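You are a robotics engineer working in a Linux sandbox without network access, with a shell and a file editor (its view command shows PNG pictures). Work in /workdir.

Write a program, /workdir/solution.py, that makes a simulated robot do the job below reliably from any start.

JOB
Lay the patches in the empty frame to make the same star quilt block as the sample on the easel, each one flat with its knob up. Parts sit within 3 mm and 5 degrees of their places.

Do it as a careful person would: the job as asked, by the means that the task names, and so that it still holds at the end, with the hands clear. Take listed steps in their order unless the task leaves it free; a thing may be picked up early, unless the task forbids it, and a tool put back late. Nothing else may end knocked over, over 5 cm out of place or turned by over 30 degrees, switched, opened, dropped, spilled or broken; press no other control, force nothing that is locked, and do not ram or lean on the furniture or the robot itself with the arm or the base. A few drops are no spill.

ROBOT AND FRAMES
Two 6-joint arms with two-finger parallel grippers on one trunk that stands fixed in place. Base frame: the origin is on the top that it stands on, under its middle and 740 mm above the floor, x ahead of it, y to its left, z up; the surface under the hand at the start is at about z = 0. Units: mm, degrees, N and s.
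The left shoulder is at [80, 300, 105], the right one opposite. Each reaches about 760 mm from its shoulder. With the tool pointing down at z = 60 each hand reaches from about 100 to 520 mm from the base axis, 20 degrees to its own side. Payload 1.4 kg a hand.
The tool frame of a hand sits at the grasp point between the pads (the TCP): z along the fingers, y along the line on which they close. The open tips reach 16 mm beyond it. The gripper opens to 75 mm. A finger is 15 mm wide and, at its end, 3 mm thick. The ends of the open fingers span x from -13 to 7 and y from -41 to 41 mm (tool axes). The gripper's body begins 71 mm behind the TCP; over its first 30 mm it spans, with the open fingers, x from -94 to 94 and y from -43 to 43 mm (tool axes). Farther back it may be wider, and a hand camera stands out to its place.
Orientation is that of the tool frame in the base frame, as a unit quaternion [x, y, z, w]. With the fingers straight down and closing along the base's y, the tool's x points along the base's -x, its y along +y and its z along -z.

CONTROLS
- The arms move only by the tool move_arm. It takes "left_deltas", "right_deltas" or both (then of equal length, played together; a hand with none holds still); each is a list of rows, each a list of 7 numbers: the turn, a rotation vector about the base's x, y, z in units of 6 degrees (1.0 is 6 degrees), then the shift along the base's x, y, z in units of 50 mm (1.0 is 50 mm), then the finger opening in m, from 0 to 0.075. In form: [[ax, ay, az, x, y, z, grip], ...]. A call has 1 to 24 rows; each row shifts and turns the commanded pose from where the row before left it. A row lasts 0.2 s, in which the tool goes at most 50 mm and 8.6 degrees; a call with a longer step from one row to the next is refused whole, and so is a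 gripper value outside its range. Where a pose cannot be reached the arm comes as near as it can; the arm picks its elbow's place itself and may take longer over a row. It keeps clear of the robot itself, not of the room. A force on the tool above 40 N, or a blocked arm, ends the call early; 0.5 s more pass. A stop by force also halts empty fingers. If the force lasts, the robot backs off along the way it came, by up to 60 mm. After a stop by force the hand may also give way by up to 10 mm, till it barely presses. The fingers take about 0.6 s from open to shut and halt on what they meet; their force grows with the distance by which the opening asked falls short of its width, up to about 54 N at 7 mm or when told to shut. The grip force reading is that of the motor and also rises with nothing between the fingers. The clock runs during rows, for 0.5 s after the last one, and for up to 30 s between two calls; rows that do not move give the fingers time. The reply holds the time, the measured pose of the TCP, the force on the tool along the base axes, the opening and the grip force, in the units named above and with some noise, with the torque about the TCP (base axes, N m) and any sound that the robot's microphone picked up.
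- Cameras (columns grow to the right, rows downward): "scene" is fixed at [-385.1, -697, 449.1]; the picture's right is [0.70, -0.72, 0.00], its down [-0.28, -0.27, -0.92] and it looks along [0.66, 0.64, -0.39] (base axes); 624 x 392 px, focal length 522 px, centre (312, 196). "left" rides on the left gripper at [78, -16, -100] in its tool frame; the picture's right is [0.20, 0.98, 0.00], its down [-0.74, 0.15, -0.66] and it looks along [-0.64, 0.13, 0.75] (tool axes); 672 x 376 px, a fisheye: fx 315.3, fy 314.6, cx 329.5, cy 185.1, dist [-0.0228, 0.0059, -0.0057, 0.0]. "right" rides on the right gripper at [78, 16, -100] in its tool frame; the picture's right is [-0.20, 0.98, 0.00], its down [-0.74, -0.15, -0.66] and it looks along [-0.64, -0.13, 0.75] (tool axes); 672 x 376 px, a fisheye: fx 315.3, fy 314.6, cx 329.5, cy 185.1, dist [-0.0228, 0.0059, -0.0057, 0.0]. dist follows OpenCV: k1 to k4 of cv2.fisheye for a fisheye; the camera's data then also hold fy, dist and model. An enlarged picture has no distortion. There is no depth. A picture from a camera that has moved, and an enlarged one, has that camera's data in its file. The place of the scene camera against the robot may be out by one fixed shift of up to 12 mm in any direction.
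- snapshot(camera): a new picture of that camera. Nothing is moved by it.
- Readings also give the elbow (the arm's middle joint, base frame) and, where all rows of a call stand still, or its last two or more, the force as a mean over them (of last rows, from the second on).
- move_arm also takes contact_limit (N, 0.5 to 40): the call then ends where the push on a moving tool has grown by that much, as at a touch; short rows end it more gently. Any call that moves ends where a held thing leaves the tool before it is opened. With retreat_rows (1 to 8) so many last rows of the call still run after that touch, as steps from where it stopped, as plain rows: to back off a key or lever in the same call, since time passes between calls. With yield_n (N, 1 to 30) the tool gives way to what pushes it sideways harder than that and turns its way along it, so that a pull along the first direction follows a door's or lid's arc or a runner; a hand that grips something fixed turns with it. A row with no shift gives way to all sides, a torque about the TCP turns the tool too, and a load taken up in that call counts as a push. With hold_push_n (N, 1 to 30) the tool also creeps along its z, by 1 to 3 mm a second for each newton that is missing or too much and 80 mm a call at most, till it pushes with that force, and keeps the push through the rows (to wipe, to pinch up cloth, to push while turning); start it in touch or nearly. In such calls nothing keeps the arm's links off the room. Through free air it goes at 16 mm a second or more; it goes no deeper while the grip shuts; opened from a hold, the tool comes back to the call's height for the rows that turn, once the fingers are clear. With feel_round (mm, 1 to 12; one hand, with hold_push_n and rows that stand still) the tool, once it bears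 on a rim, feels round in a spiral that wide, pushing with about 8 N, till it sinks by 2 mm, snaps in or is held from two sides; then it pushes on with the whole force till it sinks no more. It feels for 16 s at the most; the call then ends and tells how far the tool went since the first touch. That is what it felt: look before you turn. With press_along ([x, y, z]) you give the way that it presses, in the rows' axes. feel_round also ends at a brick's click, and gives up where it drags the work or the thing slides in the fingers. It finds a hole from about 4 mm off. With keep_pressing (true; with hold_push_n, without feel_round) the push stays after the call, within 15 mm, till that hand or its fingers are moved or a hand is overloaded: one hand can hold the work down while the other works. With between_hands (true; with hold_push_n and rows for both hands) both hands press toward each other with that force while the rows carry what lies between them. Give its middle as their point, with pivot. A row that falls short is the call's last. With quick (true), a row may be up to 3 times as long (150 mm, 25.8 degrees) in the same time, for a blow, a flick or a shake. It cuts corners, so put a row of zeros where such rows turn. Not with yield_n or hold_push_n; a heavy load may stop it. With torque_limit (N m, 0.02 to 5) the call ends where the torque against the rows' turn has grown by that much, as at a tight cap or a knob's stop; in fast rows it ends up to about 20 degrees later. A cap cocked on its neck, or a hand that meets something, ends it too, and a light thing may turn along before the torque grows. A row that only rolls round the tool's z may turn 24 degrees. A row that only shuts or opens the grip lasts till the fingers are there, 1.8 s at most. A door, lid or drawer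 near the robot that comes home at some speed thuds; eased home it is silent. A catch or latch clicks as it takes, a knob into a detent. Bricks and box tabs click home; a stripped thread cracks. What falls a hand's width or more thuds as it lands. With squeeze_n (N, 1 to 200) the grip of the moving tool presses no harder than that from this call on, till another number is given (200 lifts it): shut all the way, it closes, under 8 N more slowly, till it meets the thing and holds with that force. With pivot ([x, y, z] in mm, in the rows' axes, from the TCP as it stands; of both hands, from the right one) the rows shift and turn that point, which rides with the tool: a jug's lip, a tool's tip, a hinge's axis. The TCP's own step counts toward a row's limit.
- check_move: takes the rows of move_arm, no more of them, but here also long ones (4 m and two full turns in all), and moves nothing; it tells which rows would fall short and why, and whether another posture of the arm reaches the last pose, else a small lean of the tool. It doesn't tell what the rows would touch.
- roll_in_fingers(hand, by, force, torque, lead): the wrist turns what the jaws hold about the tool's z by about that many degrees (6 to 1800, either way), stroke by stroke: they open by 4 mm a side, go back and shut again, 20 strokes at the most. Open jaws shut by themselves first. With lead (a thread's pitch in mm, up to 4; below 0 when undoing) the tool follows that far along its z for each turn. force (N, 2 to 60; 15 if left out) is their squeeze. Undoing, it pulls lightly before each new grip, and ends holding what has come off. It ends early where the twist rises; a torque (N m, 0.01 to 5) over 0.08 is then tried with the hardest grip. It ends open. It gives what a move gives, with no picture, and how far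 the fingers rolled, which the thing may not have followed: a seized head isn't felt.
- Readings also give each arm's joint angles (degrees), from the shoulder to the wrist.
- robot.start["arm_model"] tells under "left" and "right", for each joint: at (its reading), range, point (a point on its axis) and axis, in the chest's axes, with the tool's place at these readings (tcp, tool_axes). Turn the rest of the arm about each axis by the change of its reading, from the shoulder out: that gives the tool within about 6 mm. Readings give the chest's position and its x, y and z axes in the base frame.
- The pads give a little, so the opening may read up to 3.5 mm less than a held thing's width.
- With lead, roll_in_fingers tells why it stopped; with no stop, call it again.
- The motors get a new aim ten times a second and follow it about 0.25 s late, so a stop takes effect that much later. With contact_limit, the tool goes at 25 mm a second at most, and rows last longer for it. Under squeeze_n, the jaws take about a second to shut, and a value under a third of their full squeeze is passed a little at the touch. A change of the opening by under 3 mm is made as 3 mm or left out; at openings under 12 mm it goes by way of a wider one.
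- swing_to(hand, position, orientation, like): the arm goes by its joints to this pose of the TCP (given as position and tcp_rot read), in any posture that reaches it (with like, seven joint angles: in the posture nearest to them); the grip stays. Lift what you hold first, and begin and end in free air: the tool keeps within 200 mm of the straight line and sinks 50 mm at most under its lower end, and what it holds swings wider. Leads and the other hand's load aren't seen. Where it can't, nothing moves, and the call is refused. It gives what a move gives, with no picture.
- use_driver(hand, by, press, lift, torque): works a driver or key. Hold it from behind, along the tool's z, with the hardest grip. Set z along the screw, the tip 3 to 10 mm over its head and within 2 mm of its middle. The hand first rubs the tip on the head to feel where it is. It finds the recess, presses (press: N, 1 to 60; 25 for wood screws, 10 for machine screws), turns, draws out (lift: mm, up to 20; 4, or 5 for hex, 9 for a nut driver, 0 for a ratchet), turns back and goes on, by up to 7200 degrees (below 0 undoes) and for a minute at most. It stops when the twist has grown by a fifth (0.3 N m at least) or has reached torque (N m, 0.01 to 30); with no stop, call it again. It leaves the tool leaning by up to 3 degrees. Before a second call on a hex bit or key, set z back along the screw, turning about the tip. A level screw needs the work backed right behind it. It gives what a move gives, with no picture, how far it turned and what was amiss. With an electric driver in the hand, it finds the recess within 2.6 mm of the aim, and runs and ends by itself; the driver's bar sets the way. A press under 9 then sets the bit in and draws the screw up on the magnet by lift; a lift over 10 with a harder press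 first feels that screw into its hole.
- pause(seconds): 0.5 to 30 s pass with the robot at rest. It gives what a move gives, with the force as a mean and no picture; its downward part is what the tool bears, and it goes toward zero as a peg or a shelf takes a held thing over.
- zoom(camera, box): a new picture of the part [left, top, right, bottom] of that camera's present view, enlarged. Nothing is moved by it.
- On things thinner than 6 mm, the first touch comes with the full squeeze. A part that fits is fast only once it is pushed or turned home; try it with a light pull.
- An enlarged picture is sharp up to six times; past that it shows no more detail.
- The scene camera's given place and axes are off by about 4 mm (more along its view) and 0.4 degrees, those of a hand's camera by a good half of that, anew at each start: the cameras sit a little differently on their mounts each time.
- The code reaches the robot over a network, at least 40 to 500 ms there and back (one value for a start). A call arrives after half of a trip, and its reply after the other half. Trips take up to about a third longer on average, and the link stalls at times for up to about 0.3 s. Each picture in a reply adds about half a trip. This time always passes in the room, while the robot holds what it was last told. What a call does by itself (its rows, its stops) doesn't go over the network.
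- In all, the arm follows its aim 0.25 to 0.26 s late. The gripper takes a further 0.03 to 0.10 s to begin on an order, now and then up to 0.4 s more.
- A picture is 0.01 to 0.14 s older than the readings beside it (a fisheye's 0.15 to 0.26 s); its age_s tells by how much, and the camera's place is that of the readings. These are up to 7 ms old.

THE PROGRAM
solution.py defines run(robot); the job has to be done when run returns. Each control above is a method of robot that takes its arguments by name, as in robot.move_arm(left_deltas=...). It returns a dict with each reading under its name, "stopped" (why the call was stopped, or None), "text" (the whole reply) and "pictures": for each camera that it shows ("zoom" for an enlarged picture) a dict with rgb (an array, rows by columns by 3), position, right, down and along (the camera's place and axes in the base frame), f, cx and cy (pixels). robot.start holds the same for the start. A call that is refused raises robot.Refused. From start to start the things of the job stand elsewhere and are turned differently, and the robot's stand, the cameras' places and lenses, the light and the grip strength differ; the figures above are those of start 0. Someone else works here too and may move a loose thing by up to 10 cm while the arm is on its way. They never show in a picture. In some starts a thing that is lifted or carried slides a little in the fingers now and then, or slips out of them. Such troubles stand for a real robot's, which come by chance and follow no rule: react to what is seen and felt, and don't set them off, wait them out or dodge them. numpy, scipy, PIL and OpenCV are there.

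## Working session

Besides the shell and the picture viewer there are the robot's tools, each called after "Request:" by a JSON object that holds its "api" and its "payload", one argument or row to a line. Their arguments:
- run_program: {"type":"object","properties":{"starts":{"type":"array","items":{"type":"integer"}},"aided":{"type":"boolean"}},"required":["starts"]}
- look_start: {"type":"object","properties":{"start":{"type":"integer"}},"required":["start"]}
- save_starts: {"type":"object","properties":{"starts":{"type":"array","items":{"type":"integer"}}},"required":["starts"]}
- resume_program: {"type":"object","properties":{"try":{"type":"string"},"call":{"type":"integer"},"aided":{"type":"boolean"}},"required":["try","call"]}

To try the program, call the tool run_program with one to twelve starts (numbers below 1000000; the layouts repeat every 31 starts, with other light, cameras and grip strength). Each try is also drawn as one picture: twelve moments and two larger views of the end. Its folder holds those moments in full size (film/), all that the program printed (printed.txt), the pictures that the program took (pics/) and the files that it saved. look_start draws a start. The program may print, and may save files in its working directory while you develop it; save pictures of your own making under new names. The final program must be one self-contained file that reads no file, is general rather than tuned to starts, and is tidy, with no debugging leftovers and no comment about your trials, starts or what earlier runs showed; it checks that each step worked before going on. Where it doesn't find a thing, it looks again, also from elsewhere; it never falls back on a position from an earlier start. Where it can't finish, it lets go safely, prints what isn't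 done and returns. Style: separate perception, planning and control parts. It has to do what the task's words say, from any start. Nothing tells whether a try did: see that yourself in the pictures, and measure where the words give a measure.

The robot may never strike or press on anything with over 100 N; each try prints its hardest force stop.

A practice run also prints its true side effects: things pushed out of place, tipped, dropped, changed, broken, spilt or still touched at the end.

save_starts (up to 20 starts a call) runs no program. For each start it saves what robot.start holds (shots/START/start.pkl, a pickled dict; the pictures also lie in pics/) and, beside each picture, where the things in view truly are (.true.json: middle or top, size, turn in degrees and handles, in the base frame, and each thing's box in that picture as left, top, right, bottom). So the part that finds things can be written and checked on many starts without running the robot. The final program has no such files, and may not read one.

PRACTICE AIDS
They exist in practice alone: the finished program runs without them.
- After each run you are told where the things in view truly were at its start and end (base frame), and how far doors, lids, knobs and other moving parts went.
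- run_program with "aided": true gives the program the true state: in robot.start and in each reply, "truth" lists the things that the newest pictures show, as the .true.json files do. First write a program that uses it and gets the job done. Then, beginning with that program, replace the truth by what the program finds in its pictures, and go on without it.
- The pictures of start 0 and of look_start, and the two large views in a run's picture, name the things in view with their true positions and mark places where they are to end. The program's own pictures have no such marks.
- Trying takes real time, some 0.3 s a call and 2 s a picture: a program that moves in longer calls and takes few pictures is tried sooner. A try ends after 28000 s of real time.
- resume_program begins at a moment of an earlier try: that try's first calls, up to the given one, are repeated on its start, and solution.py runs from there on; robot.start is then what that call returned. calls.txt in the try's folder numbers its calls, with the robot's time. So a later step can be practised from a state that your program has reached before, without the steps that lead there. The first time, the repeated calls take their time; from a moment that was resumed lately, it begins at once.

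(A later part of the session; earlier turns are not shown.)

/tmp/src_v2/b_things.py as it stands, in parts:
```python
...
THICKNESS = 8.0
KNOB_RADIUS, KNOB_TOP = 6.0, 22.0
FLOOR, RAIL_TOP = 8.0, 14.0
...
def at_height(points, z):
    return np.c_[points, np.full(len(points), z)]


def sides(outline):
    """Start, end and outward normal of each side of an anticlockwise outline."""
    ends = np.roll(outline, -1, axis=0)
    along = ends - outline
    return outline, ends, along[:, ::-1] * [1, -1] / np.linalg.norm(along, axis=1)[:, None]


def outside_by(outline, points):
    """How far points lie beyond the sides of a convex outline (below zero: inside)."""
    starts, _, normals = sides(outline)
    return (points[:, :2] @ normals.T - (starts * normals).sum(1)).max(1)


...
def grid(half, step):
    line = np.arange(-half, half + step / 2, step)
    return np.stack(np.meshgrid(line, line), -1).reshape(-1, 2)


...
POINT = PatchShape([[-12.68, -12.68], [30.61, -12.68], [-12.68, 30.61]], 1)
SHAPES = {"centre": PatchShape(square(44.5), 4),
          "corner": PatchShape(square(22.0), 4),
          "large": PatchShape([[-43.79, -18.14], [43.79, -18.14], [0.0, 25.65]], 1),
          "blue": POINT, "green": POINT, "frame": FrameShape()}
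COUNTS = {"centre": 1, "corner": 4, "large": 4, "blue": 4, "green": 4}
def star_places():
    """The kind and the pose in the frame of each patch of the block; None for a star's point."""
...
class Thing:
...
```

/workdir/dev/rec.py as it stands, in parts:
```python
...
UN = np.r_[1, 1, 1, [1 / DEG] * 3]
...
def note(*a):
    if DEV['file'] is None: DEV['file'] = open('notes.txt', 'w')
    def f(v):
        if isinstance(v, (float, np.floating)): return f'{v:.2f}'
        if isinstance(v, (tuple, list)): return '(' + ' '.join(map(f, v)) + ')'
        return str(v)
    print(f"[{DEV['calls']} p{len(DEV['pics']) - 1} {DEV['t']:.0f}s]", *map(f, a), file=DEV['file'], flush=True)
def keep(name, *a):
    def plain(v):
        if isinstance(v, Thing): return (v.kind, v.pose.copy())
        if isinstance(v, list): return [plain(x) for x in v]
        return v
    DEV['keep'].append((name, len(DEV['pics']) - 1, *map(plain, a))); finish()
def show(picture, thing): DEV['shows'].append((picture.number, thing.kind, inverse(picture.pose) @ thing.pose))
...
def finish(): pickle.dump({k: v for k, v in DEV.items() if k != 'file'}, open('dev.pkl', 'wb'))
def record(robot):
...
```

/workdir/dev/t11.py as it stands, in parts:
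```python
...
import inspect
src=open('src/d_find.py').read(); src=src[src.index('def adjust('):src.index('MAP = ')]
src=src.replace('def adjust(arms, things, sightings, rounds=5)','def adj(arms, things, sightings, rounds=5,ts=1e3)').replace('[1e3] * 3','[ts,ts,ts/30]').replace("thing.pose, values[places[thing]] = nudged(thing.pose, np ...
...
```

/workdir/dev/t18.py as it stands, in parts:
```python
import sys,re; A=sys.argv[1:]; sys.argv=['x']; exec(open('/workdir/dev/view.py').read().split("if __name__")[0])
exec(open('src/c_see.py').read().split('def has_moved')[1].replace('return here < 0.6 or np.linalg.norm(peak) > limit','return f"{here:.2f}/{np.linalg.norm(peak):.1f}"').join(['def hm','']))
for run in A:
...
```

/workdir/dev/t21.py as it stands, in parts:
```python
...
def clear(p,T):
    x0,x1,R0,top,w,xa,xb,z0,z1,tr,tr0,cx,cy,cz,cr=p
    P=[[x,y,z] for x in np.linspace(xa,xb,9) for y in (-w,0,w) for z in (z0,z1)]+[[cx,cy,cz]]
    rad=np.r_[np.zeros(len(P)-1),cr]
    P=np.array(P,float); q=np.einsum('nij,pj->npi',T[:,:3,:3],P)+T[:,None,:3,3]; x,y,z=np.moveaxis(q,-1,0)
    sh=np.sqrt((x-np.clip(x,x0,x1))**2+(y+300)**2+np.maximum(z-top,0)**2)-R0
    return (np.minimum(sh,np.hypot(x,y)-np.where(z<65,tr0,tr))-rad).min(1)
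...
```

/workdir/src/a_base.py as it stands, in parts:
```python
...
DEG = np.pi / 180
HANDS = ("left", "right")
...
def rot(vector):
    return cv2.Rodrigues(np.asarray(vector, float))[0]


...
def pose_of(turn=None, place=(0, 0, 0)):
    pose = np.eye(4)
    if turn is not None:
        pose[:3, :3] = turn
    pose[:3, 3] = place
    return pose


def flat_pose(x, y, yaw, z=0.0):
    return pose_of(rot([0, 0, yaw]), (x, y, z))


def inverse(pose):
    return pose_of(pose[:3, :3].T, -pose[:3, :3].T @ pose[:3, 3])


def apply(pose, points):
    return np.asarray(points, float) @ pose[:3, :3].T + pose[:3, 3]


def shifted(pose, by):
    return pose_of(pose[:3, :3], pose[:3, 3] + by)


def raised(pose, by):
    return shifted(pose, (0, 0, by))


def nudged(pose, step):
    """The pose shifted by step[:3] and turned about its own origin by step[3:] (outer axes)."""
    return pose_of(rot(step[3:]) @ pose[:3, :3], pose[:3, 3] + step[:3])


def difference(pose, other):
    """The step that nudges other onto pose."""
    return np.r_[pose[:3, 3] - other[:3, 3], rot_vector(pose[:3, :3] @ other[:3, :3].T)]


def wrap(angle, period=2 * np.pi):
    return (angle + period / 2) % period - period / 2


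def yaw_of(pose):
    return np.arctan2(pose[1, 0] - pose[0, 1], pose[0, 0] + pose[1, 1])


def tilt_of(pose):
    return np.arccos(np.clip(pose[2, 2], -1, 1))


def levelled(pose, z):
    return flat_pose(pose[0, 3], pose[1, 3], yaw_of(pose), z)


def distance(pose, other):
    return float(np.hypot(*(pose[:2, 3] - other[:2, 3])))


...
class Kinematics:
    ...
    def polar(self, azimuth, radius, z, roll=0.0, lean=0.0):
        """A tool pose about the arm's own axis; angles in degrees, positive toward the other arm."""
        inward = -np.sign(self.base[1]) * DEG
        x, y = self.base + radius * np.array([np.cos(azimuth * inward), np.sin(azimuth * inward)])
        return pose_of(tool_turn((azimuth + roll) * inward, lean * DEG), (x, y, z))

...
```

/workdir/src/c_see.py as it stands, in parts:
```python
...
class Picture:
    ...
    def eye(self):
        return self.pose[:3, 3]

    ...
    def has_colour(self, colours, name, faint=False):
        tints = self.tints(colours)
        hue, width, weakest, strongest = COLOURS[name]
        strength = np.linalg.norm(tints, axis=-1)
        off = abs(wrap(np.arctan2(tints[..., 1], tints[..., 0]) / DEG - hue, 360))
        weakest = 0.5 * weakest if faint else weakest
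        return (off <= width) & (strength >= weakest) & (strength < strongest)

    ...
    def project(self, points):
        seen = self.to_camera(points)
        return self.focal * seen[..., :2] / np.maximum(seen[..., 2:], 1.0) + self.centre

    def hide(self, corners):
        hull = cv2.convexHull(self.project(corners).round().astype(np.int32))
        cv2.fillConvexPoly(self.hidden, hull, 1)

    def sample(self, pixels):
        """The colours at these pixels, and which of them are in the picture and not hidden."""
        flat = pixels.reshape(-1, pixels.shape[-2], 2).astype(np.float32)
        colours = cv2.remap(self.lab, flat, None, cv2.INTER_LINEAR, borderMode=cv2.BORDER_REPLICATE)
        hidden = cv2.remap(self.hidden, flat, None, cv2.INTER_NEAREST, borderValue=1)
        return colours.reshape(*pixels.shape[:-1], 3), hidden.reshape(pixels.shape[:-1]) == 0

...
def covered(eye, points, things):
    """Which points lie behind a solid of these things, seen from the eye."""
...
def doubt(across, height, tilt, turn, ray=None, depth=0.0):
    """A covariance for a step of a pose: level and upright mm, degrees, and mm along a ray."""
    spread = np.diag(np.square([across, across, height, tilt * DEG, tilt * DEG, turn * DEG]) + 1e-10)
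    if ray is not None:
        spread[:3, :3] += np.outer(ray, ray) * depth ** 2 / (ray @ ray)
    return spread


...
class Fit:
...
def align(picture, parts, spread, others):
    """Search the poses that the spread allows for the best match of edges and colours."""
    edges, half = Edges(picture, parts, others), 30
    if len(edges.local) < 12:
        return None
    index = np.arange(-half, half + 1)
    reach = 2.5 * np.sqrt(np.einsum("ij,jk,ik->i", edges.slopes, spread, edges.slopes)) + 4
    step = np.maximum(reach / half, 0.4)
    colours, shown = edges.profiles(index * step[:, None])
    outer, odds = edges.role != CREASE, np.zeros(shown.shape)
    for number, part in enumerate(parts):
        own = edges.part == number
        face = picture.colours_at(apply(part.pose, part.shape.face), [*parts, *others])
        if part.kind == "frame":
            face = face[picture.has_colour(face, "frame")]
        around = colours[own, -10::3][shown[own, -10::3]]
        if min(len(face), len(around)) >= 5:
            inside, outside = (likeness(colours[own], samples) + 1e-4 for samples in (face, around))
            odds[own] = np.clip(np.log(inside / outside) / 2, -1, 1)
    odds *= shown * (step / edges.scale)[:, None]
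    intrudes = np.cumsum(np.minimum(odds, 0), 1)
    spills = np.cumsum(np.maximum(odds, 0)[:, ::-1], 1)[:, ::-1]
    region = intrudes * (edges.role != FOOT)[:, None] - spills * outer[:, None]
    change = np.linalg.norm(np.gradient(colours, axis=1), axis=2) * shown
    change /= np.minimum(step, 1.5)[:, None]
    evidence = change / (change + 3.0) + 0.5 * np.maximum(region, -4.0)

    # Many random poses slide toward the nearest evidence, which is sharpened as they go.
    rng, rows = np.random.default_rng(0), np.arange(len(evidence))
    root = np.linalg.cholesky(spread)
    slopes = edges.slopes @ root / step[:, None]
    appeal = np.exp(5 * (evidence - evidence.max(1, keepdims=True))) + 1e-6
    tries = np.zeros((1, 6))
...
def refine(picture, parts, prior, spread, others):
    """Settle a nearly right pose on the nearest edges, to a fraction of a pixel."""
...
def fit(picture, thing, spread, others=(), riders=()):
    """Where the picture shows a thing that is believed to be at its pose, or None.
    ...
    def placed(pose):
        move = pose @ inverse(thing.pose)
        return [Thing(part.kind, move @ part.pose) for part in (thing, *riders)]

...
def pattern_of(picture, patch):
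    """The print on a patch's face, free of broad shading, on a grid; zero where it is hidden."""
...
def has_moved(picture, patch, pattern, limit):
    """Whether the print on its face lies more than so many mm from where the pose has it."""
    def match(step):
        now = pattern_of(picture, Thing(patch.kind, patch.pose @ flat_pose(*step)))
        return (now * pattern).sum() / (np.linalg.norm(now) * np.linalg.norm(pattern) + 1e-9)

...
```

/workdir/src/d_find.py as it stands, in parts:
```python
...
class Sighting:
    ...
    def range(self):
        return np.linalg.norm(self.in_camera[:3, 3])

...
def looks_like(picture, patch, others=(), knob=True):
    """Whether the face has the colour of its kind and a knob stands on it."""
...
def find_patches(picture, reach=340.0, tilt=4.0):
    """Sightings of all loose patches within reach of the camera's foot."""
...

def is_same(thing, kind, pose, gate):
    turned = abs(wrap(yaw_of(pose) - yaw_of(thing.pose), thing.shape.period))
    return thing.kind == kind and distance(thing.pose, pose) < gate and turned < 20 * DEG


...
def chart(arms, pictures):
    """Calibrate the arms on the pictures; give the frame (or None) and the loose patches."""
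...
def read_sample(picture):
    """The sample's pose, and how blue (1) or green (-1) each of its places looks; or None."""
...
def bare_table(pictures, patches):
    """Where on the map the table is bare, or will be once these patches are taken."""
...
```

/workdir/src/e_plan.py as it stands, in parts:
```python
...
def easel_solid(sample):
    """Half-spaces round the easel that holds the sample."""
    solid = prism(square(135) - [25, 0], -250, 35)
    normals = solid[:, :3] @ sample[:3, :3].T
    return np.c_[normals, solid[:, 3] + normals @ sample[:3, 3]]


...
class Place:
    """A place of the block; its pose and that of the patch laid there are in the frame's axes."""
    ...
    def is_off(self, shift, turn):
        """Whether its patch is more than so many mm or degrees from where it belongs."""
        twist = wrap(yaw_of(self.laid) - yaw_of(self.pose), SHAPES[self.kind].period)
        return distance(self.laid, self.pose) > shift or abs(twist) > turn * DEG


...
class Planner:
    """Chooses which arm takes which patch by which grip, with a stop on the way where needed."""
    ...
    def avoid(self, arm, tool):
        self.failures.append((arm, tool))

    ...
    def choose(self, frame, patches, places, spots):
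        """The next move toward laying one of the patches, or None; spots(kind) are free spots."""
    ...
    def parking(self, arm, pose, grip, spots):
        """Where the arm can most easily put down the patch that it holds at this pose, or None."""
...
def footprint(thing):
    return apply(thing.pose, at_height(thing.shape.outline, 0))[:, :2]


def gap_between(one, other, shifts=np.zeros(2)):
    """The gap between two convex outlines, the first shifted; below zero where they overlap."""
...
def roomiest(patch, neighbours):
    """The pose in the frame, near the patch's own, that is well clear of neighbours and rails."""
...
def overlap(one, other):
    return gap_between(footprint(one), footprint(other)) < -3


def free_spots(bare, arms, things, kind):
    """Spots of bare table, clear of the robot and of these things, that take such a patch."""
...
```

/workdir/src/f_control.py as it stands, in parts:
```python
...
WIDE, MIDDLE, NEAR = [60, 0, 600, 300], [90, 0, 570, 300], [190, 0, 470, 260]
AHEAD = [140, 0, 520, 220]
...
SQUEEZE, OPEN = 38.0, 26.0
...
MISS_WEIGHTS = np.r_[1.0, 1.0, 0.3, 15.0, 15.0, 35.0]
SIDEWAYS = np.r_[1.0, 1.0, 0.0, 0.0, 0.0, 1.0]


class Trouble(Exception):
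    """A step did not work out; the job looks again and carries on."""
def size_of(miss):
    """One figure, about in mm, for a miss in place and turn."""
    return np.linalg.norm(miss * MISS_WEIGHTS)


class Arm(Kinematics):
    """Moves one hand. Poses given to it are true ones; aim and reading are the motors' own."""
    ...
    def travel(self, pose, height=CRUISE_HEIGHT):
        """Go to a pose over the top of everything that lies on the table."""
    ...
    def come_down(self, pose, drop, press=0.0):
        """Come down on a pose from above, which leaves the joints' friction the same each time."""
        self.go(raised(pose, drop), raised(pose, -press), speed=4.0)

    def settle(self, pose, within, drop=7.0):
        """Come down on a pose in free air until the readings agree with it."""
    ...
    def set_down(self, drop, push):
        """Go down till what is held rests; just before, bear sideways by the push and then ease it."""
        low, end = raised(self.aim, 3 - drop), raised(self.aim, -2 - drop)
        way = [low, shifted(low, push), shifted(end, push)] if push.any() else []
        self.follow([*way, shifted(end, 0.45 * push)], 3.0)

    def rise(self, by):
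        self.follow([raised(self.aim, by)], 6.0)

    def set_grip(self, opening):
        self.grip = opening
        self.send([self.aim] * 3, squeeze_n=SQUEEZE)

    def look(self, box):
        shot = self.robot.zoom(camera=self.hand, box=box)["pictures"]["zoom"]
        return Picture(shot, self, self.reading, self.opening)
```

View /workdir/dev/pos.png

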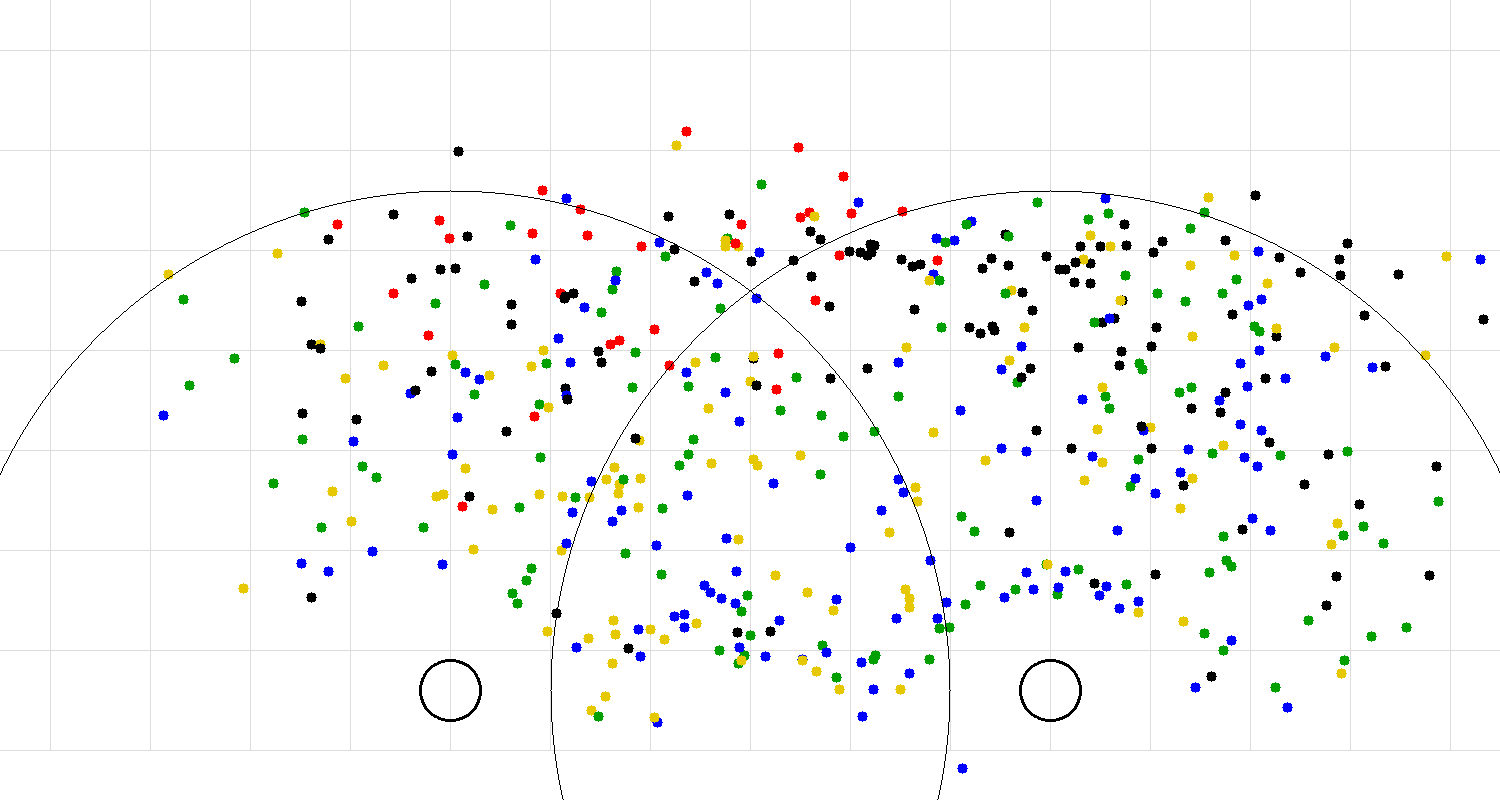

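View /workdir/runs/019_start21/film.png

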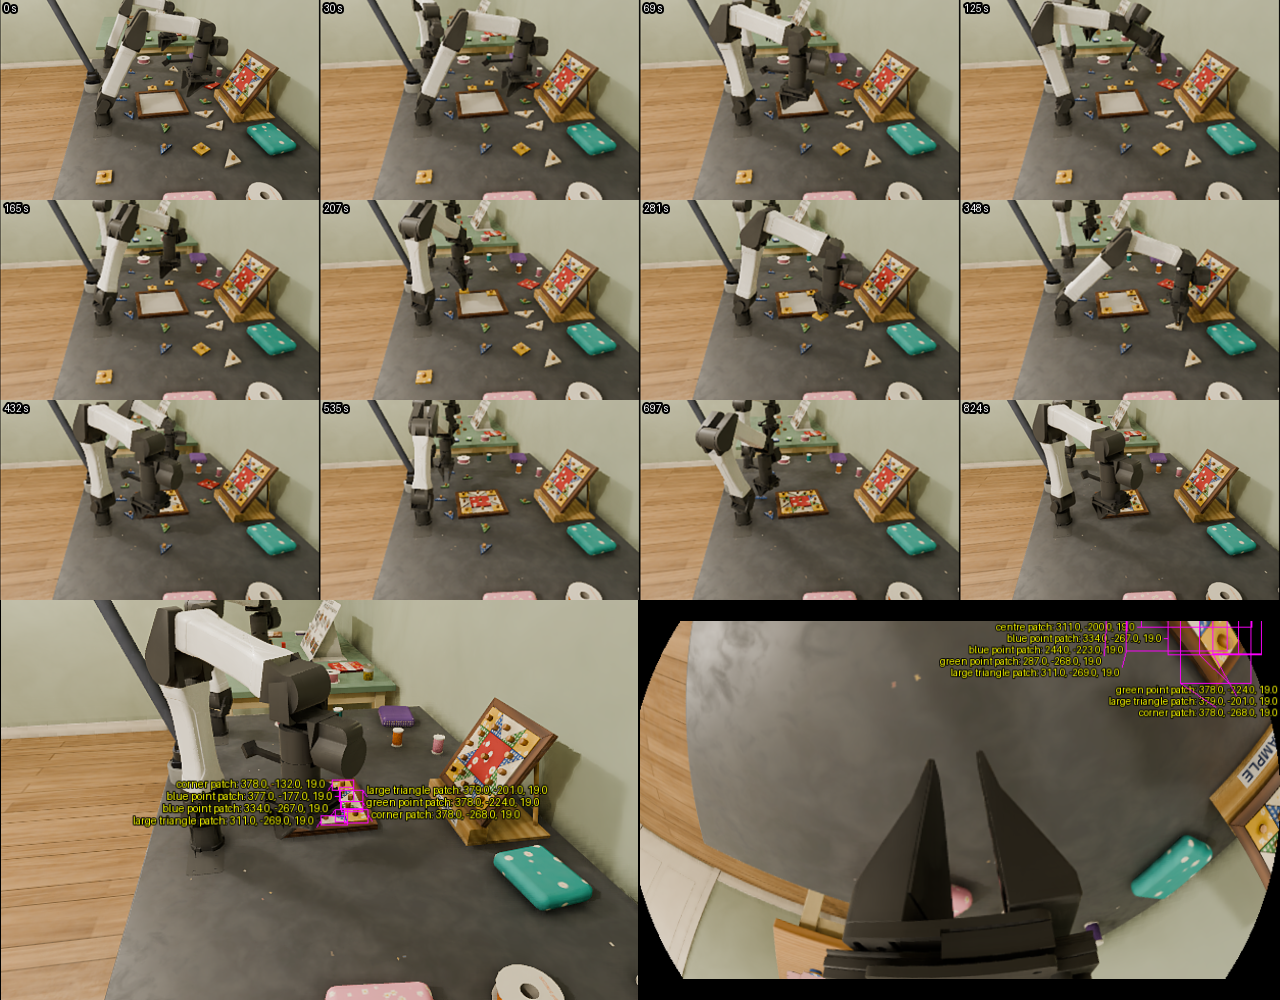

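```bash
cd /workdir; export OMP_NUM_THREADS=1 OPENBLAS_NUM_THREADS=1; cat > dev/t24.py <<'E'
import sys,re; A=sys.argv[1:]; sys.argv=['x']; exec(open('/workdir/dev/lib.py').read())
def nums(s): return [float(x) for x in re.findall(r'-?\d+\.?\d*',s)]
X=[]
for d in sorted(glob.glob(f'/workdir/runs/{A[0]}*')):
    D=pickle.load(open(d+'/dev.pkl','rb')); by={}
    for n,k,T in D['shows']: by.setdefault(n,[]).append((k,T))
    out={}
    for l in open(d+'/notes.txt'):
        m=re.match(r'\[(\d+) p(-?\d+) (\d+)s\] (\S+) ?(.*)',l)
        if not m: continue
        c,p,t,k,r=m.groups(); v=nums(r)
        if k=='MOVE': kind=r.split()[0][:2]+r.split()[1][0].upper()
        if k=='down':
            last=v,int(p)
            if v[2]<4: out.setdefault(kind,[]).append(v[2])
        if k=='laid' and v and v[6]>.8:
            S=dict(by[last[1]]); F=inverse(S['frame']); P=F@[T for k,T in by[last[1]] if k!='frame'][-1]
            ray=apply(P,[0,0,8])-F[:3,3]; u=ray[:2]/np.hypot(*ray[:2]); e=np.array(v[:2])-last[0][:2]
            X.append((last[0][2],e@u,e[0]*u[1]-e[1]*u[0],np.hypot(*ray[:2])/-ray[2]))
    print(d[14:],{k:v for k,v in sorted(out.items())})
X=np.array(X); print(len(X),X.mean(0),X.std(0),np.polyfit(X[:,0],X[:,1],1),np.std(X[:,1]-X[:,0]*X[:,3]),np.mean(X[:,1]-X[:,0]*X[:,3]))
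E
python3 dev/t24.py 019; grep -c . runs/019_start8/notes.txt; grep -E 'search|chart|reach' runs/019_start8/notes.txt | cut -c1-120 | head -50; python3 - <<'E'
import pickle,numpy as np
s=pickle.load(open('/workdir/shots/8/start.pkl','rb')); print(s['arm_model']['right']['range'])
E
```

```text
019_start1 {'blL': [0.9, 0.7, 0.7], 'blR': [0.1], 'ceL': [0.0], 'coL': [0.0, 0.2, 1.1, 1.0, 0.0, 0.0], 'grL': [0.4, 1.1, 0.4, 0.2], 'laL': [0.1, 0.2, 0.5, 0.4, 1.4], 'laR': [1.2]}
019_start13 {'blL': [0.8, 0.4], 'blR': [1.3, 1.1], 'ceL': [0.0, 0.5, 0.0, -0.0], 'coL': [-0.0, 0.6, 0.6], 'coR': [-0.0], 'grL': [0.0, 0.8], 'grR': [-0.1, 0.9], 'laL': [1.1, 0.9], 'laR': [0.6, 0.9, 0.8, 0.9, 0.8]}
019_start21 {'blR': [0.6, 0.8, -0.0, 0.7], 'ceR': [0.2], 'coR': [1.0, 1.0, 0.6, 1.3], 'grR': [0.8, 0.5, 0.4, 1.0], 'laL': [0.3], 'laR': [0.8, 0.9, 0.8, 0.7, 1.1]}
019_start22 {'blL': [0.2, 0.7], 'blR': [0.1, 0.6], 'ceL': [0.4], 'coL': [0.3, 0.4], 'coR': [1.3, 0.4], 'grL': [0.3, 1.5], 'grR': [0.3, 0.8], 'laL': [0.8], 'laR': [0.6, 0.5, 0.4, 0.9, 0.6, 0.6]}
019_start25 {'blR': [0.2, 0.9, -1.0, 1.0, 1.0], 'ceR': [0.0], 'coR': [-0.3, 1.5, 0.6, 0.6], 'grR': [0.8, 0.6, 0.1, 0.7], 'laR': [0.9, 1.1, 0.7, 0.9]}
019_start4 {'blL': [0.7], 'blR': [1.2, 0.8, 1.0], 'ceL': [1.3, -0.1], 'coL': [3.0, 2.5, 3.0, 2.5, 2.3, 0.8, 0.8], 'coR': [2.4, 2.4, 3.0, 2.8, 1.2, 1.3, 1.7, 1.7], 'grL': [0.5, 1.3], 'grR': [0.5, 1.8], 'laL': [0.9], 'laR': [0.8, 0.8, 0.8, 0.8, 0.9]}
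019_start6 {'blL': [1.0], 'blR': [1.2, 0.8, 1.0], 'ceL': [0.1, 0.1, 0.3], 'coL': [1.8], 'coR': [0.5, 0.4, 0.6], 'grL': [0.9], 'grR': [0.4, 0.6, 0.2], 'laL': [0.6], 'laR': [0.9, 0.7, 0.9, 1.0]}
019_start8 {}
60 [0.68 0.19 0.02 0.64] [0.5  0.28 0.16 0.06] [ 0.33 -0.04] 0.25963083627613587 -0.24259788348043024
130
[41 p19 96s] chart 16 [249.7 -45.7] ([-1.4 -0.1  1.7  2.2 -1.7 -1.6] [ 1.2 -0.5  1.   0.2  0.3  3.2])
[47 p21 141s] search (blue)
[49 p22 145s] search (blue)
[51 p23 150s] search (blue)
[53 p24 155s] search (blue)
[57 p25 166s] search (blue)
[59 p26 172s] search (blue)
[61 p27 177s] search (blue)
[63 p28 182s] search (blue)
[68 p29 196s] search (blue)
[70 p30 200s] search (blue)
[72 p31 204s] search (blue)
[74 p32 208s] search (blue)
[79 p33 225s] search (blue)
[81 p34 229s] search (blue)
[83 p35 233s] search (blue)
[85 p36 237s] search (blue)
[89 p37 252s] search (blue)
[91 p38 256s] search (blue)
[93 p39 261s] search (blue)
[95 p40 267s] search (blue)
[96 p40 270s] send left 13 [ 32.9 -12.3   0.9  -0.1  -0.2   9.8] 20.00 None (left hand out of reach, approached as far a
left hand out of reach, approached as far as the arm can: row 9 (row 9: the arm would meet the robot's body; short by 11
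[100 p41 282s] search (blue)
[102 p42 286s] search (blue)
[104 p43 290s] search (blue)
[106 p44 295s] search (blue)
[107 p44 299s] send right 17 [11.4  5.6  0.6  0.2  0.2 -2.4] 19.80 None (right hand out of reach, approached as far as t
right hand out of reach, approached as far as the arm can: row 14 (row 14: the arm would meet the robot's body; short by
[[-148.0, 173.0], [-88.0, 118.0], [0.0, 0.0], [2.0, 175.0], [-88.0, 88.0], [2.0, 178.0], [-118.0, 118.0]]
```

```bash
cd /workdir; export OMP_NUM_THREADS=1 OPENBLAS_NUM_THREADS=1; cat > dev/t25.py <<'E'
import sys,re; A=sys.argv[1:]; sys.argv=['x']; exec(open('/workdir/dev/lib.py').read())
def nums(s): return [float(x) for x in re.findall(r'-?\d+\.?\d*',s)]
X=[]
for d in sorted(sum((glob.glob(f'/workdir/runs/{a}*') for a in A),[])):
    D=pickle.load(open(d+'/dev.pkl','rb')); by={}
    for n,k,T in D['shows']: by.setdefault(n,[]).append((k,T))
    for l in open(d+'/notes.txt'):
        m=re.match(r'\[(\d+) p(-?\d+) (\d+)s\] (\S+) ?(.*)',l)
        if not m: continue
        c,p,t,k,r=m.groups(); v=nums(r)
        if k=='down' and int(p) in by:
            S=by[int(p)]; F=inverse(dict(S)['frame']); k,T=S[0]; P=F@T
            z=apply(P,at_height(SHAPES[k].outline,0))[:,2]-FLOOR
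            X.append((round(z.max(),1),round(z.min(),1),round(P[2,3]-FLOOR,1),round(tilt_of(P)/DEG,1),k[:2],d[14:17]+d[23:],p))
X.sort(); print(len(X)); print(*[' '.join(map(str,x)) for x in X if x[0]>2.6],sep=' | ')
E
python3 dev/t25.py 019 018
```

```text
156
2.9 2.0 2.4 0.9 co 0194 41 | 3.0 1.7 2.3 1.3 co 0194 34 | 3.0 1.9 2.4 1.0 co 0194 43 | 3.0 2.0 2.5 1.0 co 0194 27 | 3.2 1.9 2.5 1.3 co 0194 32 | 3.3 2.6 3.0 0.7 co 0194 25 | 3.4 2.2 2.8 1.0 co 0194 50 | 3.5 2.4 3.0 1.1 co 0194 29 | 3.9 2.2 3.0 1.5 co 0194 47 | 5.1 4.2 4.5 0.9 la 01913 51 | 8.2 8.1 8.2 0.1 bl 01913 121 | 8.6 7.8 8.2 0.7 gr 0196 97 | 8.7 8.1 8.3 0.9 gr 01913 157
```

```bash
cd /workdir; rm -rf /tmp/src_v3; cp -r src /tmp/src_v3; python3 - <<'E'
import re
def sub(f,a,b):
    s=open(f).read(); assert s.count(a)==1,(f,a,s.count(a)); open(f,'w').write(s.replace(a,b))
f='src/c_see.py'
sub(f,'''            return None
    return refine(picture, placed(pose), thing.pose, spread, others)
''','''            return None
    found = refine(picture, placed(pose), thing.pose, spread, others)
    if support_of(found) < 0.8:
        found = max(found, refine(picture, placed(thing.pose), thing.pose, spread, others),
                    key=support_of)
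    return found


def support_of(found):
    return found.support if found else 0.0


def fit_patch(picture, patch, spread, others=()):
    """As fit, but a patch that fits badly is also sought well aside and aslant."""
    found = fit(picture, patch, spread, others)
    if support_of(found) < 0.8:
        wider = fit(picture, patch, doubt(2.5, 2.5, 6.0, 8.0), others)
        if support_of(wider) > support_of(found) + 0.1:
            return wider
    return found
''')
f='src/d_find.py'
sub(f,'''def is_same(thing''','''def find_fallen(picture, kind, spot, known, half=110.0, step=2.0):
    """A patch near a spot that may lie aslant, on or among the known things; or None."""
    shape, places, fits = SHAPES[kind], grid(half, step) + spot, []
    window = grid(step * np.ceil(shape.radius / step), step)
    alike = [thing for thing in known if thing.kind == kind]

    def square_of(values):
        return np.float32(values).reshape(int(len(values) ** 0.5), -1)

    def colour_map(name, z):
        points = at_height(places, z)
        colours, shown = picture.sample(picture.project(points))
        beyond = picture.eye + 1.25 * (points - picture.eye)
        shown &= ~covered(picture.eye, beyond, alike)
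        return square_of(shown & picture.has_colour(colours, name, faint=True))

    for z in (0.0, FLOOR, FLOOR + THICKNESS):
        face = colour_map(kind, z + THICKNESS)
        knob = cv2.blur(colour_map("knob", z + KNOB_TOP - 5), (5, 5))
        for yaw in np.arange(0, shape.period, 15 * DEG):
            inside = square_of(outside_by(shape.outline, window @ rot([0, 0, yaw])[:2, :2]) < 0)
            score = cv2.filter2D(face, -1, inside / inside.sum(), borderType=cv2.BORDER_CONSTANT)
            guess = Thing(kind, flat_pose(*places[(score + 0.4 * knob).argmax()], yaw, z))
            found = fit(picture, guess, doubt(3.0, 3.0, 8.0, 6.0), known)
            if support_of(found) > 0.7 and found.shown > 0.5 and looks_like(
                    picture, Thing(kind, found.pose), known):
                fits.append(found)
    best = max(fits, key=lambda found: found.support * found.shown, default=None)
    #D note('FALLEN', kind, len(fits), best and (best.pose[:3, 3], tilt_of(best.pose) / DEG, best.support, best.shown)); best and show(picture, Thing(kind, best.pose))
    return best and Thing(kind, best.pose)


def is_same(thing''')
sub('src/f_control.py','SIDEWAYS = np.r_[1.0, 1.0, 0.0, 0.0, 0.0, 1.0]\n','')
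E
cat > src/g_job.py <<'E'

# ======================================================================================
# The job
# ======================================================================================

# Viewpoints about an arm's own axis: azimuth, radius, height, roll and lean.
SURVEY = [(0, 300, 130, 0, 0), (-15, 370, 120, -70, 0), (-35, 360, 170, 0, 20),
          (-65, 260, 130, -60, 0), (-30, 190, 125, 0, 0), (30, 190, 125, 0, 0),
          (65, 230, 130, 75, 0), (42, 340, 165, 0, 18), (25, 340, 120, 70, 0),
          (5, 330, 190, 0, 22)]
SECOND_SURVEY = [(-20, 380, 130, -20, 15), (-50, 360, 120, 0, 8), (0, 200, 140, 80, 0),
                 (55, 300, 140, -30, 0), (30, 370, 130, 0, 10), (0, 300, 130, -45, 0)]
LOOKS_BEHIND = [(90, 180, 130, 100, 0), (-100, 210, 130, -90, 0)]
SAMPLE_LOOKS = [(azimuth, 400, 215, 0, 58) for azimuth in (-30, -10, 10, 25, 40)]
PARKED = (-50, 210, 130, 0, 0)
# Spots at which to look for a missing patch: radius, then azimuths.
SEARCH_RINGS = {530: (-42, -20, 2, 25), 360: (-70, -35, 0, 35), 190: (-100, -45, 10, 65)}
STAGES = (("corner",), ("large",), ("centre",), ("blue", "green"))
HOVER = THICKNESS + 3.0
ASLANT = 4.0 * DEG
MOST_TROUBLES = 16


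class Held:
    """A patch in the fingers, kept in the axes of the hand's camera."""

    def __init__(self, arm, patch, picture, origin):
        self.arm, self.kind, self.origin = arm, patch.kind, origin
        self.remember(picture, self.measure(picture, patch, doubt(2.0, 1.5, 1.5, 4.0)))

    def tool_for(self, pose):
        return pose @ inverse(self.in_tool)

    def remember(self, picture, patch):
        self.in_camera = inverse(picture.pose) @ patch.pose
        self.in_tool = inverse(picture.tool) @ patch.pose
        self.pattern = pattern_of(picture, patch)
        #D show(picture, patch)

    def measure(self, picture, patch, spread, others=()):
        found = fit_patch(picture, patch, spread, others)
        #D note('inhand', found and (difference(found.pose, patch.pose) * UN, found.support, found.shown))
        if not self.arm.holds or support_of(found) < 0.5:
            raise Trouble(f"the {self.kind} patch is not seen in the hand")
        return Thing(self.kind, found.pose)

    def seen_in(self, picture, neighbours=(), resting=False):
        """The patch in a new picture; it is measured anew only if it has slid in the fingers."""
        patch = Thing(self.kind, picture.pose @ self.in_camera)
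        self.in_tool = inverse(picture.tool) @ patch.pose
        if has_moved(picture, patch, self.pattern, 0.9 if resting else 0.45):
            patch = self.measure(picture, patch, doubt(0.5, 0.5, 0.7, 1.0), neighbours)
            if not resting:
                self.remember(picture, patch)
        #D show(picture, patch)
        return patch

    def rests_on_floor(self, pose):
        """Correct its depth, which one picture tells least well; the pose is in the frame's axes."""
        ray = apply(inverse(self.in_camera), np.zeros(3)) - [0, 0, THICKNESS]
        step = pose_of(place=ray / ray[2] * min(FLOOR + 0.6 - pose[2, 3], 0))
        self.in_camera, self.in_tool = self.in_camera @ step, self.in_tool @ step
        return pose @ step


class Job:
    def __init__(self, robot):
        self.arms = [Arm(robot, hand) for hand in HANDS]
        self.planner = Planner(self.arms)
        self.frame, self.loose, self.places, self.bare = None, [], [], None
        self.busy, self.held = None, None
        self.frame_here = None         # the frame's pose as the busy hand first saw it from close by
        self.last_seen = None          # where a patch that has gone missing was last
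        self.searched = self.inspected = False

    def use(self, arm):
        """Let one arm work, with the other out of its way."""
        if self.busy not in (None, arm):
            self.busy.travel(self.busy.polar(*PARKED))
        self.busy = arm

    def pictures(self, views, box=WIDE):
        """Pictures from these arms' poses; a pose that is not reached is left out."""
        for arm, tool in views:
            try:
                self.use(arm)
                arm.grip = 20.0
                arm.travel(tool)
            except Trouble:
                continue
            yield arm.look(box)

    def viewpoints(self, table):
        return [(arm, arm.polar(*at)) for arm in self.arms for at in table]

    def laid(self, frame_pose, but=None):
        return [Thing(place.kind, frame_pose @ place.laid) for place in self.places
                if place.laid is not None and place is not but]

    def missing(self):
        known = [patch.kind for patch in self.loose + self.laid(self.frame.pose)]
        return [kind for kind, count in COUNTS.items() if known.count(kind) < count]

    # ---- looking round ----

    def survey(self):
        pictures = []
        for table in (SURVEY, SECOND_SURVEY):
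            pictures += self.pictures(self.viewpoints(table))
            self.frame, self.loose = chart(self.arms, pictures)
            #D note('chart', len(self.loose), self.frame and self.frame.pose[:2, 3], [a.errors[:6] / DEG for a in self.arms]); keep('chart', self.frame, self.loose, [a.errors for a in self.arms], [p.pose for p in pictures])
            if self.frame:
                break
        else:
            raise Trouble("the empty frame was not found")
        self.frame.pose = flat_pose(*self.frame.pose[:2, 3], wrap(yaw_of(self.frame.pose), np.pi / 2))
        self.bare = bare_table(pictures, self.loose)

    def study_sample(self):
        """Read which colour each point of the star has."""
        views = self.viewpoints(SAMPLE_LOOKS)
        views.sort(key=lambda view: abs(apply(view[1], [0, 0, 230])[1] - self.frame.pose[1, 3]))
        votes = 0
        for picture in self.pictures(views, AHEAD):
            seen = read_sample(picture)
            #D note('sample', (), seen and (seen[0][:3, 3], seen[0][:3, 2], ''.join('?bg'[v] for v, (k, _) in zip(seen[1], star_places()) if not k)))
            if seen:
                votes = votes + seen[1]
                places = [Place(kind or {1: "blue", -1: "green"}.get(np.sign(vote)), pose)
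                          for vote, (kind, pose) in zip(votes, star_places())]
                if Counter(place.kind for place in places) == COUNTS:
                    self.places = places
                    self.planner.solids.append(easel_solid(seen[0]))
                    return
        raise Trouble("the sample could not be read")

    def search_views(self):
        """Views of the spot where a patch was last seen, then of the whole table and the frame."""
        spots = [arm.polar(azimuth, radius, 0)[:2, 3] for radius, azimuths in SEARCH_RINGS.items()
                 for arm in self.arms for azimuth in azimuths]
        if self.last_seen is not None:
            spots.sort(key=lambda spot: np.linalg.norm(spot - self.last_seen))
            yield from ((view, self.last_seen) for view in self.planner.views(self.last_seen, 4, 100))
        yield from ((view, None) for spot in spots for view in self.planner.views(spot, 1, 100))
        yield from ((view, None) for view in self.viewpoints(LOOKS_BEHIND + SECOND_SURVEY))
        middle = self.frame.pose[:2, 3]
        yield from ((view, middle) for view in self.planner.views(middle, 4, 110))

    def search(self):
        """Look for the missing patches; round the spots that come with a view, in any posture."""
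        for view, spot in self.search_views():
            for picture in self.pictures([view]):
                for sighting in find_patches(picture, tilt=1.0):
                    patch = Thing(sighting.kind, sighting.on_table)
                    if not overlap(patch, self.frame):
                        self.add_loose(patch)
                for kind in self.missing() if spot is not None else ():
                    frame = self.frame.pose
                    with suppress(Trouble):
                        if np.linalg.norm(spot - frame[:2, 3]) < 200:
                            frame = self.sight_frame(picture)
                    known = [Thing("frame", frame), *self.laid(frame), *self.loose]
                    if patch := find_fallen(picture, kind, spot, known):
                        self.loose.append(Thing(kind, self.frame.pose @ inverse(frame) @ patch.pose))
            #D note('search', self.missing())
            if not self.missing():
                break
        self.last_seen, self.searched = None, True

    def add_loose(self, patch):
        known = any(distance(patch.pose, other.pose) < 22 for other in self.loose)
        if patch.kind in self.missing() and not known:
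            self.loose.append(patch)

    def sight_frame(self, picture, again=False, but=None):
        """The frame's pose as this picture shows it; the pale and bright patches in it help."""
        found, starts = None, [(self.frame.pose, doubt(2.5, 2.5, 0.6, 0.7))]
        if again:
            starts.insert(0, (self.frame_here, doubt(1.0, 1.0, 0.25, 0.25)))
        for pose, spread in starts:
            if support_of(found) < 0.7:
                laid = self.laid(pose, but)
                riders = [patch for patch in laid if patch.shape is not POINT]
                others = [patch for patch in laid if patch.shape is POINT] + self.strays(pose)
                found = max(found, fit(picture, Thing("frame", pose), spread, others, riders),
                            key=support_of)
        #D note('frame', found and (difference(found.pose, self.frame.pose) * UN, found.support, found.shown))
        if support_of(found) < 0.6:
            raise Trouble("the frame is not where it was")
        #D show(picture, Thing('frame', found.pose))
        if not again:
            self.frame_here = found.pose
        return found.pose

    def strays(self, frame_pose):
        """The loose patches that lie in or on the frame, as they would be with the frame there."""
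        return [Thing(patch.kind, frame_pose @ inverse(self.frame.pose) @ patch.pose)
                for patch in self.loose if overlap(patch, self.frame)]

    def measure(self, picture, frame, place):
        """The fit, in the frame's axes, of a laid patch of which the picture shows enough; or None."""
        patch = Thing(place.kind, frame @ place.laid)
        found = fit_patch(picture, patch, doubt(1.0, 0.3, 0.2, 1.5), self.laid(frame, place))
        if not found or found.shown < 0.5:
            return None
        #D show(picture, Thing(place.kind, found.pose))
        found.pose = inverse(frame) @ found.pose
        #D if tilt_of(found.pose) > 1.5 * DEG: note('TILT', place.kind, difference(found.pose, place.pose) * UN, found.support, found.shown)
        return found

    def take_back(self, place):
        """Count a laid patch as loose again."""
        #D note('OFF', place.kind, difference(place.laid, place.pose) * UN)
        self.loose.append(Thing(place.kind, self.frame.pose @ place.laid))
        place.laid = None

    def inspect(self):
        """Measure all laid patches from several sides."""
        seen = {place: [] for place in self.places if place.laid is not None}
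        for picture in self.pictures(self.planner.views(self.frame.pose[:2, 3], 4, 110)):
            with suppress(Trouble):
                frame = self.sight_frame(picture)
                for place, fits in seen.items():
                    if found := self.measure(picture, frame, place):
                        fits.append(found)
        for place, fits in seen.items():
            steps = [difference(found.pose, place.laid) for found in fits if found.support > 0.6]
            #D note('inspect', place.kind, (difference(place.laid, place.pose) * UN)[:2], [((difference(f.pose, place.laid) * UN)[[0, 1, 5]], f.support) for f in fits])
            if steps:
                place.laid = nudged(place.laid, np.median([*steps, np.zeros(6)], 0))
        self.inspected = True
        #D note('BLOCK', [(difference(p.laid, p.pose) * UN)[:2] for p in seen]); keep('block', [(p.kind, p.pose, p.laid) for p in self.places])

    # ---- taking and carrying ----

    def locate(self, arm, patch):
        """The pose of a patch, from a close look by the hand that is over it."""
        if overlap(patch, self.frame):
            picture = arm.look(MIDDLE)
            frame = self.sight_frame(picture)
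            patch = Thing(patch.kind, frame @ inverse(self.frame.pose) @ patch.pose)
            found, least = fit_patch(picture, patch, doubt(1.0, 0.5, 0.5, 2.0), self.laid(frame)), 0.4
        else:
            picture = arm.look(NEAR)
            found, least = fit_patch(picture, patch, doubt(3.5, 2.0, 0.8, 4.0)), 0.7
        #D note('pick', found and (difference(found.pose, patch.pose) * UN, found.support, found.shown))
        if support_of(found) < least or not looks_like(picture, Thing(patch.kind, found.pose)):
            raise Trouble(f"the {patch.kind} patch is not where it was")
        #D show(picture, Thing(patch.kind, found.pose))
        return found.pose if tilt_of(found.pose) > ASLANT else levelled(found.pose, found.pose[2, 3])

    def take(self, move):
        """Grip the patch by its knob, lift it and measure it in the hand."""
        arm, patch = move.arm, move.patch
        self.use(arm)
        arm.grip = OPEN
        arm.travel(raised(patch.pose @ move.grip, 24))
        self.loose.remove(patch)
        self.last_seen, self.searched = patch.pose[:2, 3], False
        pose = self.locate(arm, patch)
        arm.settle(raised(pose @ move.grip, 16), 2.0)
        arm.come_down(pose @ move.grip, 16)
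        in_hand = inverse(arm.pose) @ pose
        if (inverse(pose) @ arm.pose)[2, 3] > move.grip[2, 3] + 6:
            raise Trouble("the fingers do not get down beside the knob")
        arm.set_grip(0.0)
        if not arm.holds:
            raise Trouble("the fingers missed the knob")
        arm.rise(22 if overlap(patch, self.frame) else 14)
        picture = arm.look(NEAR)
        self.held = Held(arm, Thing(patch.kind, picture.tool @ in_hand), picture, pose)

    def let_go(self):
        arm, self.held, self.last_seen = self.busy, None, None
        arm.set_grip(OPEN - 3)
        arm.rise(26)

    def set_aside(self, pose):
        held, arm = self.held, self.held.arm
        arm.travel(held.tool_for(raised(pose, 16)))
        with suppress(Trouble):
            held.seen_in(arm.look(NEAR))
        arm.settle(held.tool_for(raised(pose, 12)), 2.5)
        arm.come_down(held.tool_for(pose), 12, press=2.5)
        self.loose.append(Thing(held.kind, levelled(arm.pose @ held.in_tool, pose[2, 3])))
        self.let_go()

    # ---- laying ----

    def glance(self, again=True, resting=False):
        """The frame's pose, and the held patch in the frame's axes."""
        picture = self.held.arm.look(MIDDLE)
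        patch = self.held.seen_in(picture, self.laid(self.frame_here) if resting else (), resting)
        picture.hide(apply(patch.pose, np.vstack([patch.shape.corners, patch.shape.knob])))
        frame = self.sight_frame(picture, again)
        return frame, inverse(frame) @ patch.pose

    def line_up(self, pose, frame):
        """Bring the held patch to a pose in free air over the frame; gives what glance gives."""
        for attempt in range(6):
            self.held.arm.settle(self.held.tool_for(frame @ pose), 0.7)
            frame, now = self.glance()
            #D note('hover', difference(pose, now) * UN)
            if size_of(difference(pose, now)) < 0.8 + 0.1 * attempt:
                break
        return frame, now

    def seat(self, place, goal):
        """Lower the held patch till it rests on the floor at its place; gives its pose there."""
        arm, outward = self.held.arm, place.outward
        entry = roomiest(Thing(place.kind, shifted(goal, -1.3 * outward)), self.laid(np.eye(4)))
        target = shifted(goal, 0.9 * outward) if outward.any() else entry
        #D note('entry', difference(entry, goal) * UN, min([9] + [gap_between(footprint(Thing(place.kind, entry)), footprint(o)) for o in self.laid(np.eye(4))]))
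        arm.travel(self.held.tool_for(self.frame.pose @ raised(entry, 26)))
        frame, now = self.glance(again=False)
        allowed, over = 1.5 if SHAPES[place.kind] is POINT else 1.0, entry
        for attempt in range(8):
            frame, above = self.line_up(raised(over, HOVER), frame)
            arm.set_down(above[2, 3] - FLOOR, frame[:3, :3] @ outward * (7 + min(attempt, 3)))
            frame, now = self.glance(resting=True)
            #D note('down', difference(now, target) * UN)
            if now[2, 3] > FLOOR + 3.5 or tilt_of(now) > ASLANT:
                # It rests on a neighbour or a rail, and tips away from that.
                tipped = (now - above)[:2, 2]
                over = shifted(over, np.r_[0.7 * tipped / max(np.linalg.norm(tipped), 3 * DEG), 0])
            else:
                now = self.held.rests_on_floor(now)
                miss = difference(target, now)
                if np.hypot(*miss[:2]) < allowed and abs(miss[5]) < 2 * DEG:
                    return levelled(now, FLOOR)
                over = shifted(over, 0.4 * miss[:3] * [1, 1, 0] * (outward == 0))
                allowed = min(allowed + 0.25, 2.0)
            arm.rise(14)
        raise Trouble(f"the {place.kind} patch does not go in")

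    def lay(self, place, goal):
        """Seat the held patch, let go of it, and measure it and the brighter of the others."""
        arm, self.inspected = self.held.arm, False
        place.laid, place.tries = self.seat(place, goal), place.tries + 1
        self.let_go()
        picture = arm.look(MIDDLE)
        frame = self.sight_frame(picture, again=True, but=place)
        for other in self.places:
            if other is place or other.laid is not None and SHAPES[other.kind] is not POINT:
                found = self.measure(picture, frame, other)
                #D other is place and note('laid', found and (difference(found.pose, shifted(goal, 0.9 * place.outward)) * UN, found.support, found.shown))
                if support_of(found) > (0.6 if other is place else 0.85) and (
                        SHAPES[other.kind] is not POINT or tilt_of(found.pose) > ASLANT):
                    other.laid = found.pose

    # ---- the order of work ----

    def spots(self, kind):
        return free_spots(self.bare, self.arms, [self.frame, *self.loose], kind)

    def next_move(self):
        """Clear the frame of loose patches first, then lay the others stage by stage."""
        free = [place for place in self.places if place.laid is None]
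        stages = [kinds for kinds in STAGES if any(patch.kind in kinds for patch in self.loose)]
        strays = [patch for patch in self.loose if overlap(patch, self.frame)]
        for kinds in stages:
            for patches in [[stray] for stray in strays] or [[p for p in self.loose if p.kind in kinds]]:
                places = [place for place in free if place.kind in kinds and not any(
                    overlap(stray, Thing(place.kind, self.frame.pose @ place.pose))
                    for stray in strays if stray not in patches)]
                if move := self.planner.choose(self.frame, patches, places, self.spots):
                    return move
        return None

    def step(self):
        """Do the next thing; gives False when nothing is left that can be done."""
        if self.missing() and not self.searched:
            self.search()
        off = [place for place in self.places if place.laid is not None and place.tries < 4
               and place.is_off(2.6 if SHAPES[place.kind] is POINT else 2.3, 4.0)]
        if off and not self.strays(self.frame.pose):
            self.take_back(off[0])
        move = self.next_move()
        if move is None:
            if self.inspected:
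                return False
            self.inspect()
            self.searched = False
            return True
        #D note('MOVE', move.patch.kind, move.arm.hand, move.cost, move.patch.pose[:2, 3], move.goal[:2, 3], 'lay' if move.place else 'relay', 'lean', np.arcsin(-move.grip[2, 0]) / DEG)
        searched = self.searched
        self.take(move)
        if move.place:
            self.lay(move.place, move.goal)
        else:
            self.set_aside(move.goal)
        self.searched = searched
        return True

    def recover(self):
        """After a trouble: put down what is held, and get the empty hand clear."""
        arm, held = self.busy, self.held
        if held and arm.holds:
            arm.rise(14)
            pose = self.planner.parking(arm, arm.pose, inverse(held.in_tool), self.spots(held.kind))
            self.set_aside(held.origin if pose is None else pose)
            return
        if held:
            self.held, self.last_seen = None, (arm.pose @ held.in_tool)[:2, 3]
        arm.set_grip(OPEN)
        arm.rise(30)

    def work(self):
        self.survey()
        self.study_sample()
        troubles, troubled = 0, False
        while troubles < MOST_TROUBLES:
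            try:
                if troubled:
                    self.recover()
                troubled = False
                if not self.step():
                    return
            except Trouble as trouble:
                #D note('TROUBLE', trouble)
                troubles, troubled, last = troubles + 1, True, trouble
                self.planner.avoid(self.busy, self.busy.goal)
        raise last

    def withdraw(self):
        """Put down what is still held, and park the arm that has been at work."""
        if self.held:
            with suppress(Trouble):
                self.recover()
        with suppress(Trouble):
            self.use(None)

    def left_undone(self):
        """A line for each place that is empty or whose patch is not within the tolerance."""
        for place in self.places:
            if place.laid is None:
                yield f"a {place.kind} patch is not in the frame"
            elif place.is_off(3.0, 5.0):
                yield f"a {place.kind} patch does not sit right"


def run(robot):
    #D robot = record(robot)
    job = Job(robot)
    try:
        job.work()
    except Trouble as trouble:
        print(f"Not done: {trouble}.")
    job.withdraw()
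    for line in job.left_undone():
        print(f"Not done: {line}.")
    #D finish(); print('laid', sum(p.laid is not None for p in job.places), 'worst', max([0] + [round(distance(p.laid, p.pose), 1) for p in job.places if p.laid is not None]))
E
python3 - <<'E'
def sub(f,a,b):
    s=open(f).read(); assert s.count(a)==1,(f,a,s.count(a)); open(f,'w').write(s.replace(a,b))
sub('/workdir/src/e_plan.py','''        return distance(self.laid, self.pose) > shift or abs(twist) > turn * DEG''','''        return (distance(self.laid, self.pose) > shift
                or max(abs(twist), tilt_of(self.laid)) > turn * DEG)''')
E
python3 dev/build.py
```

```text
1850 lines
```

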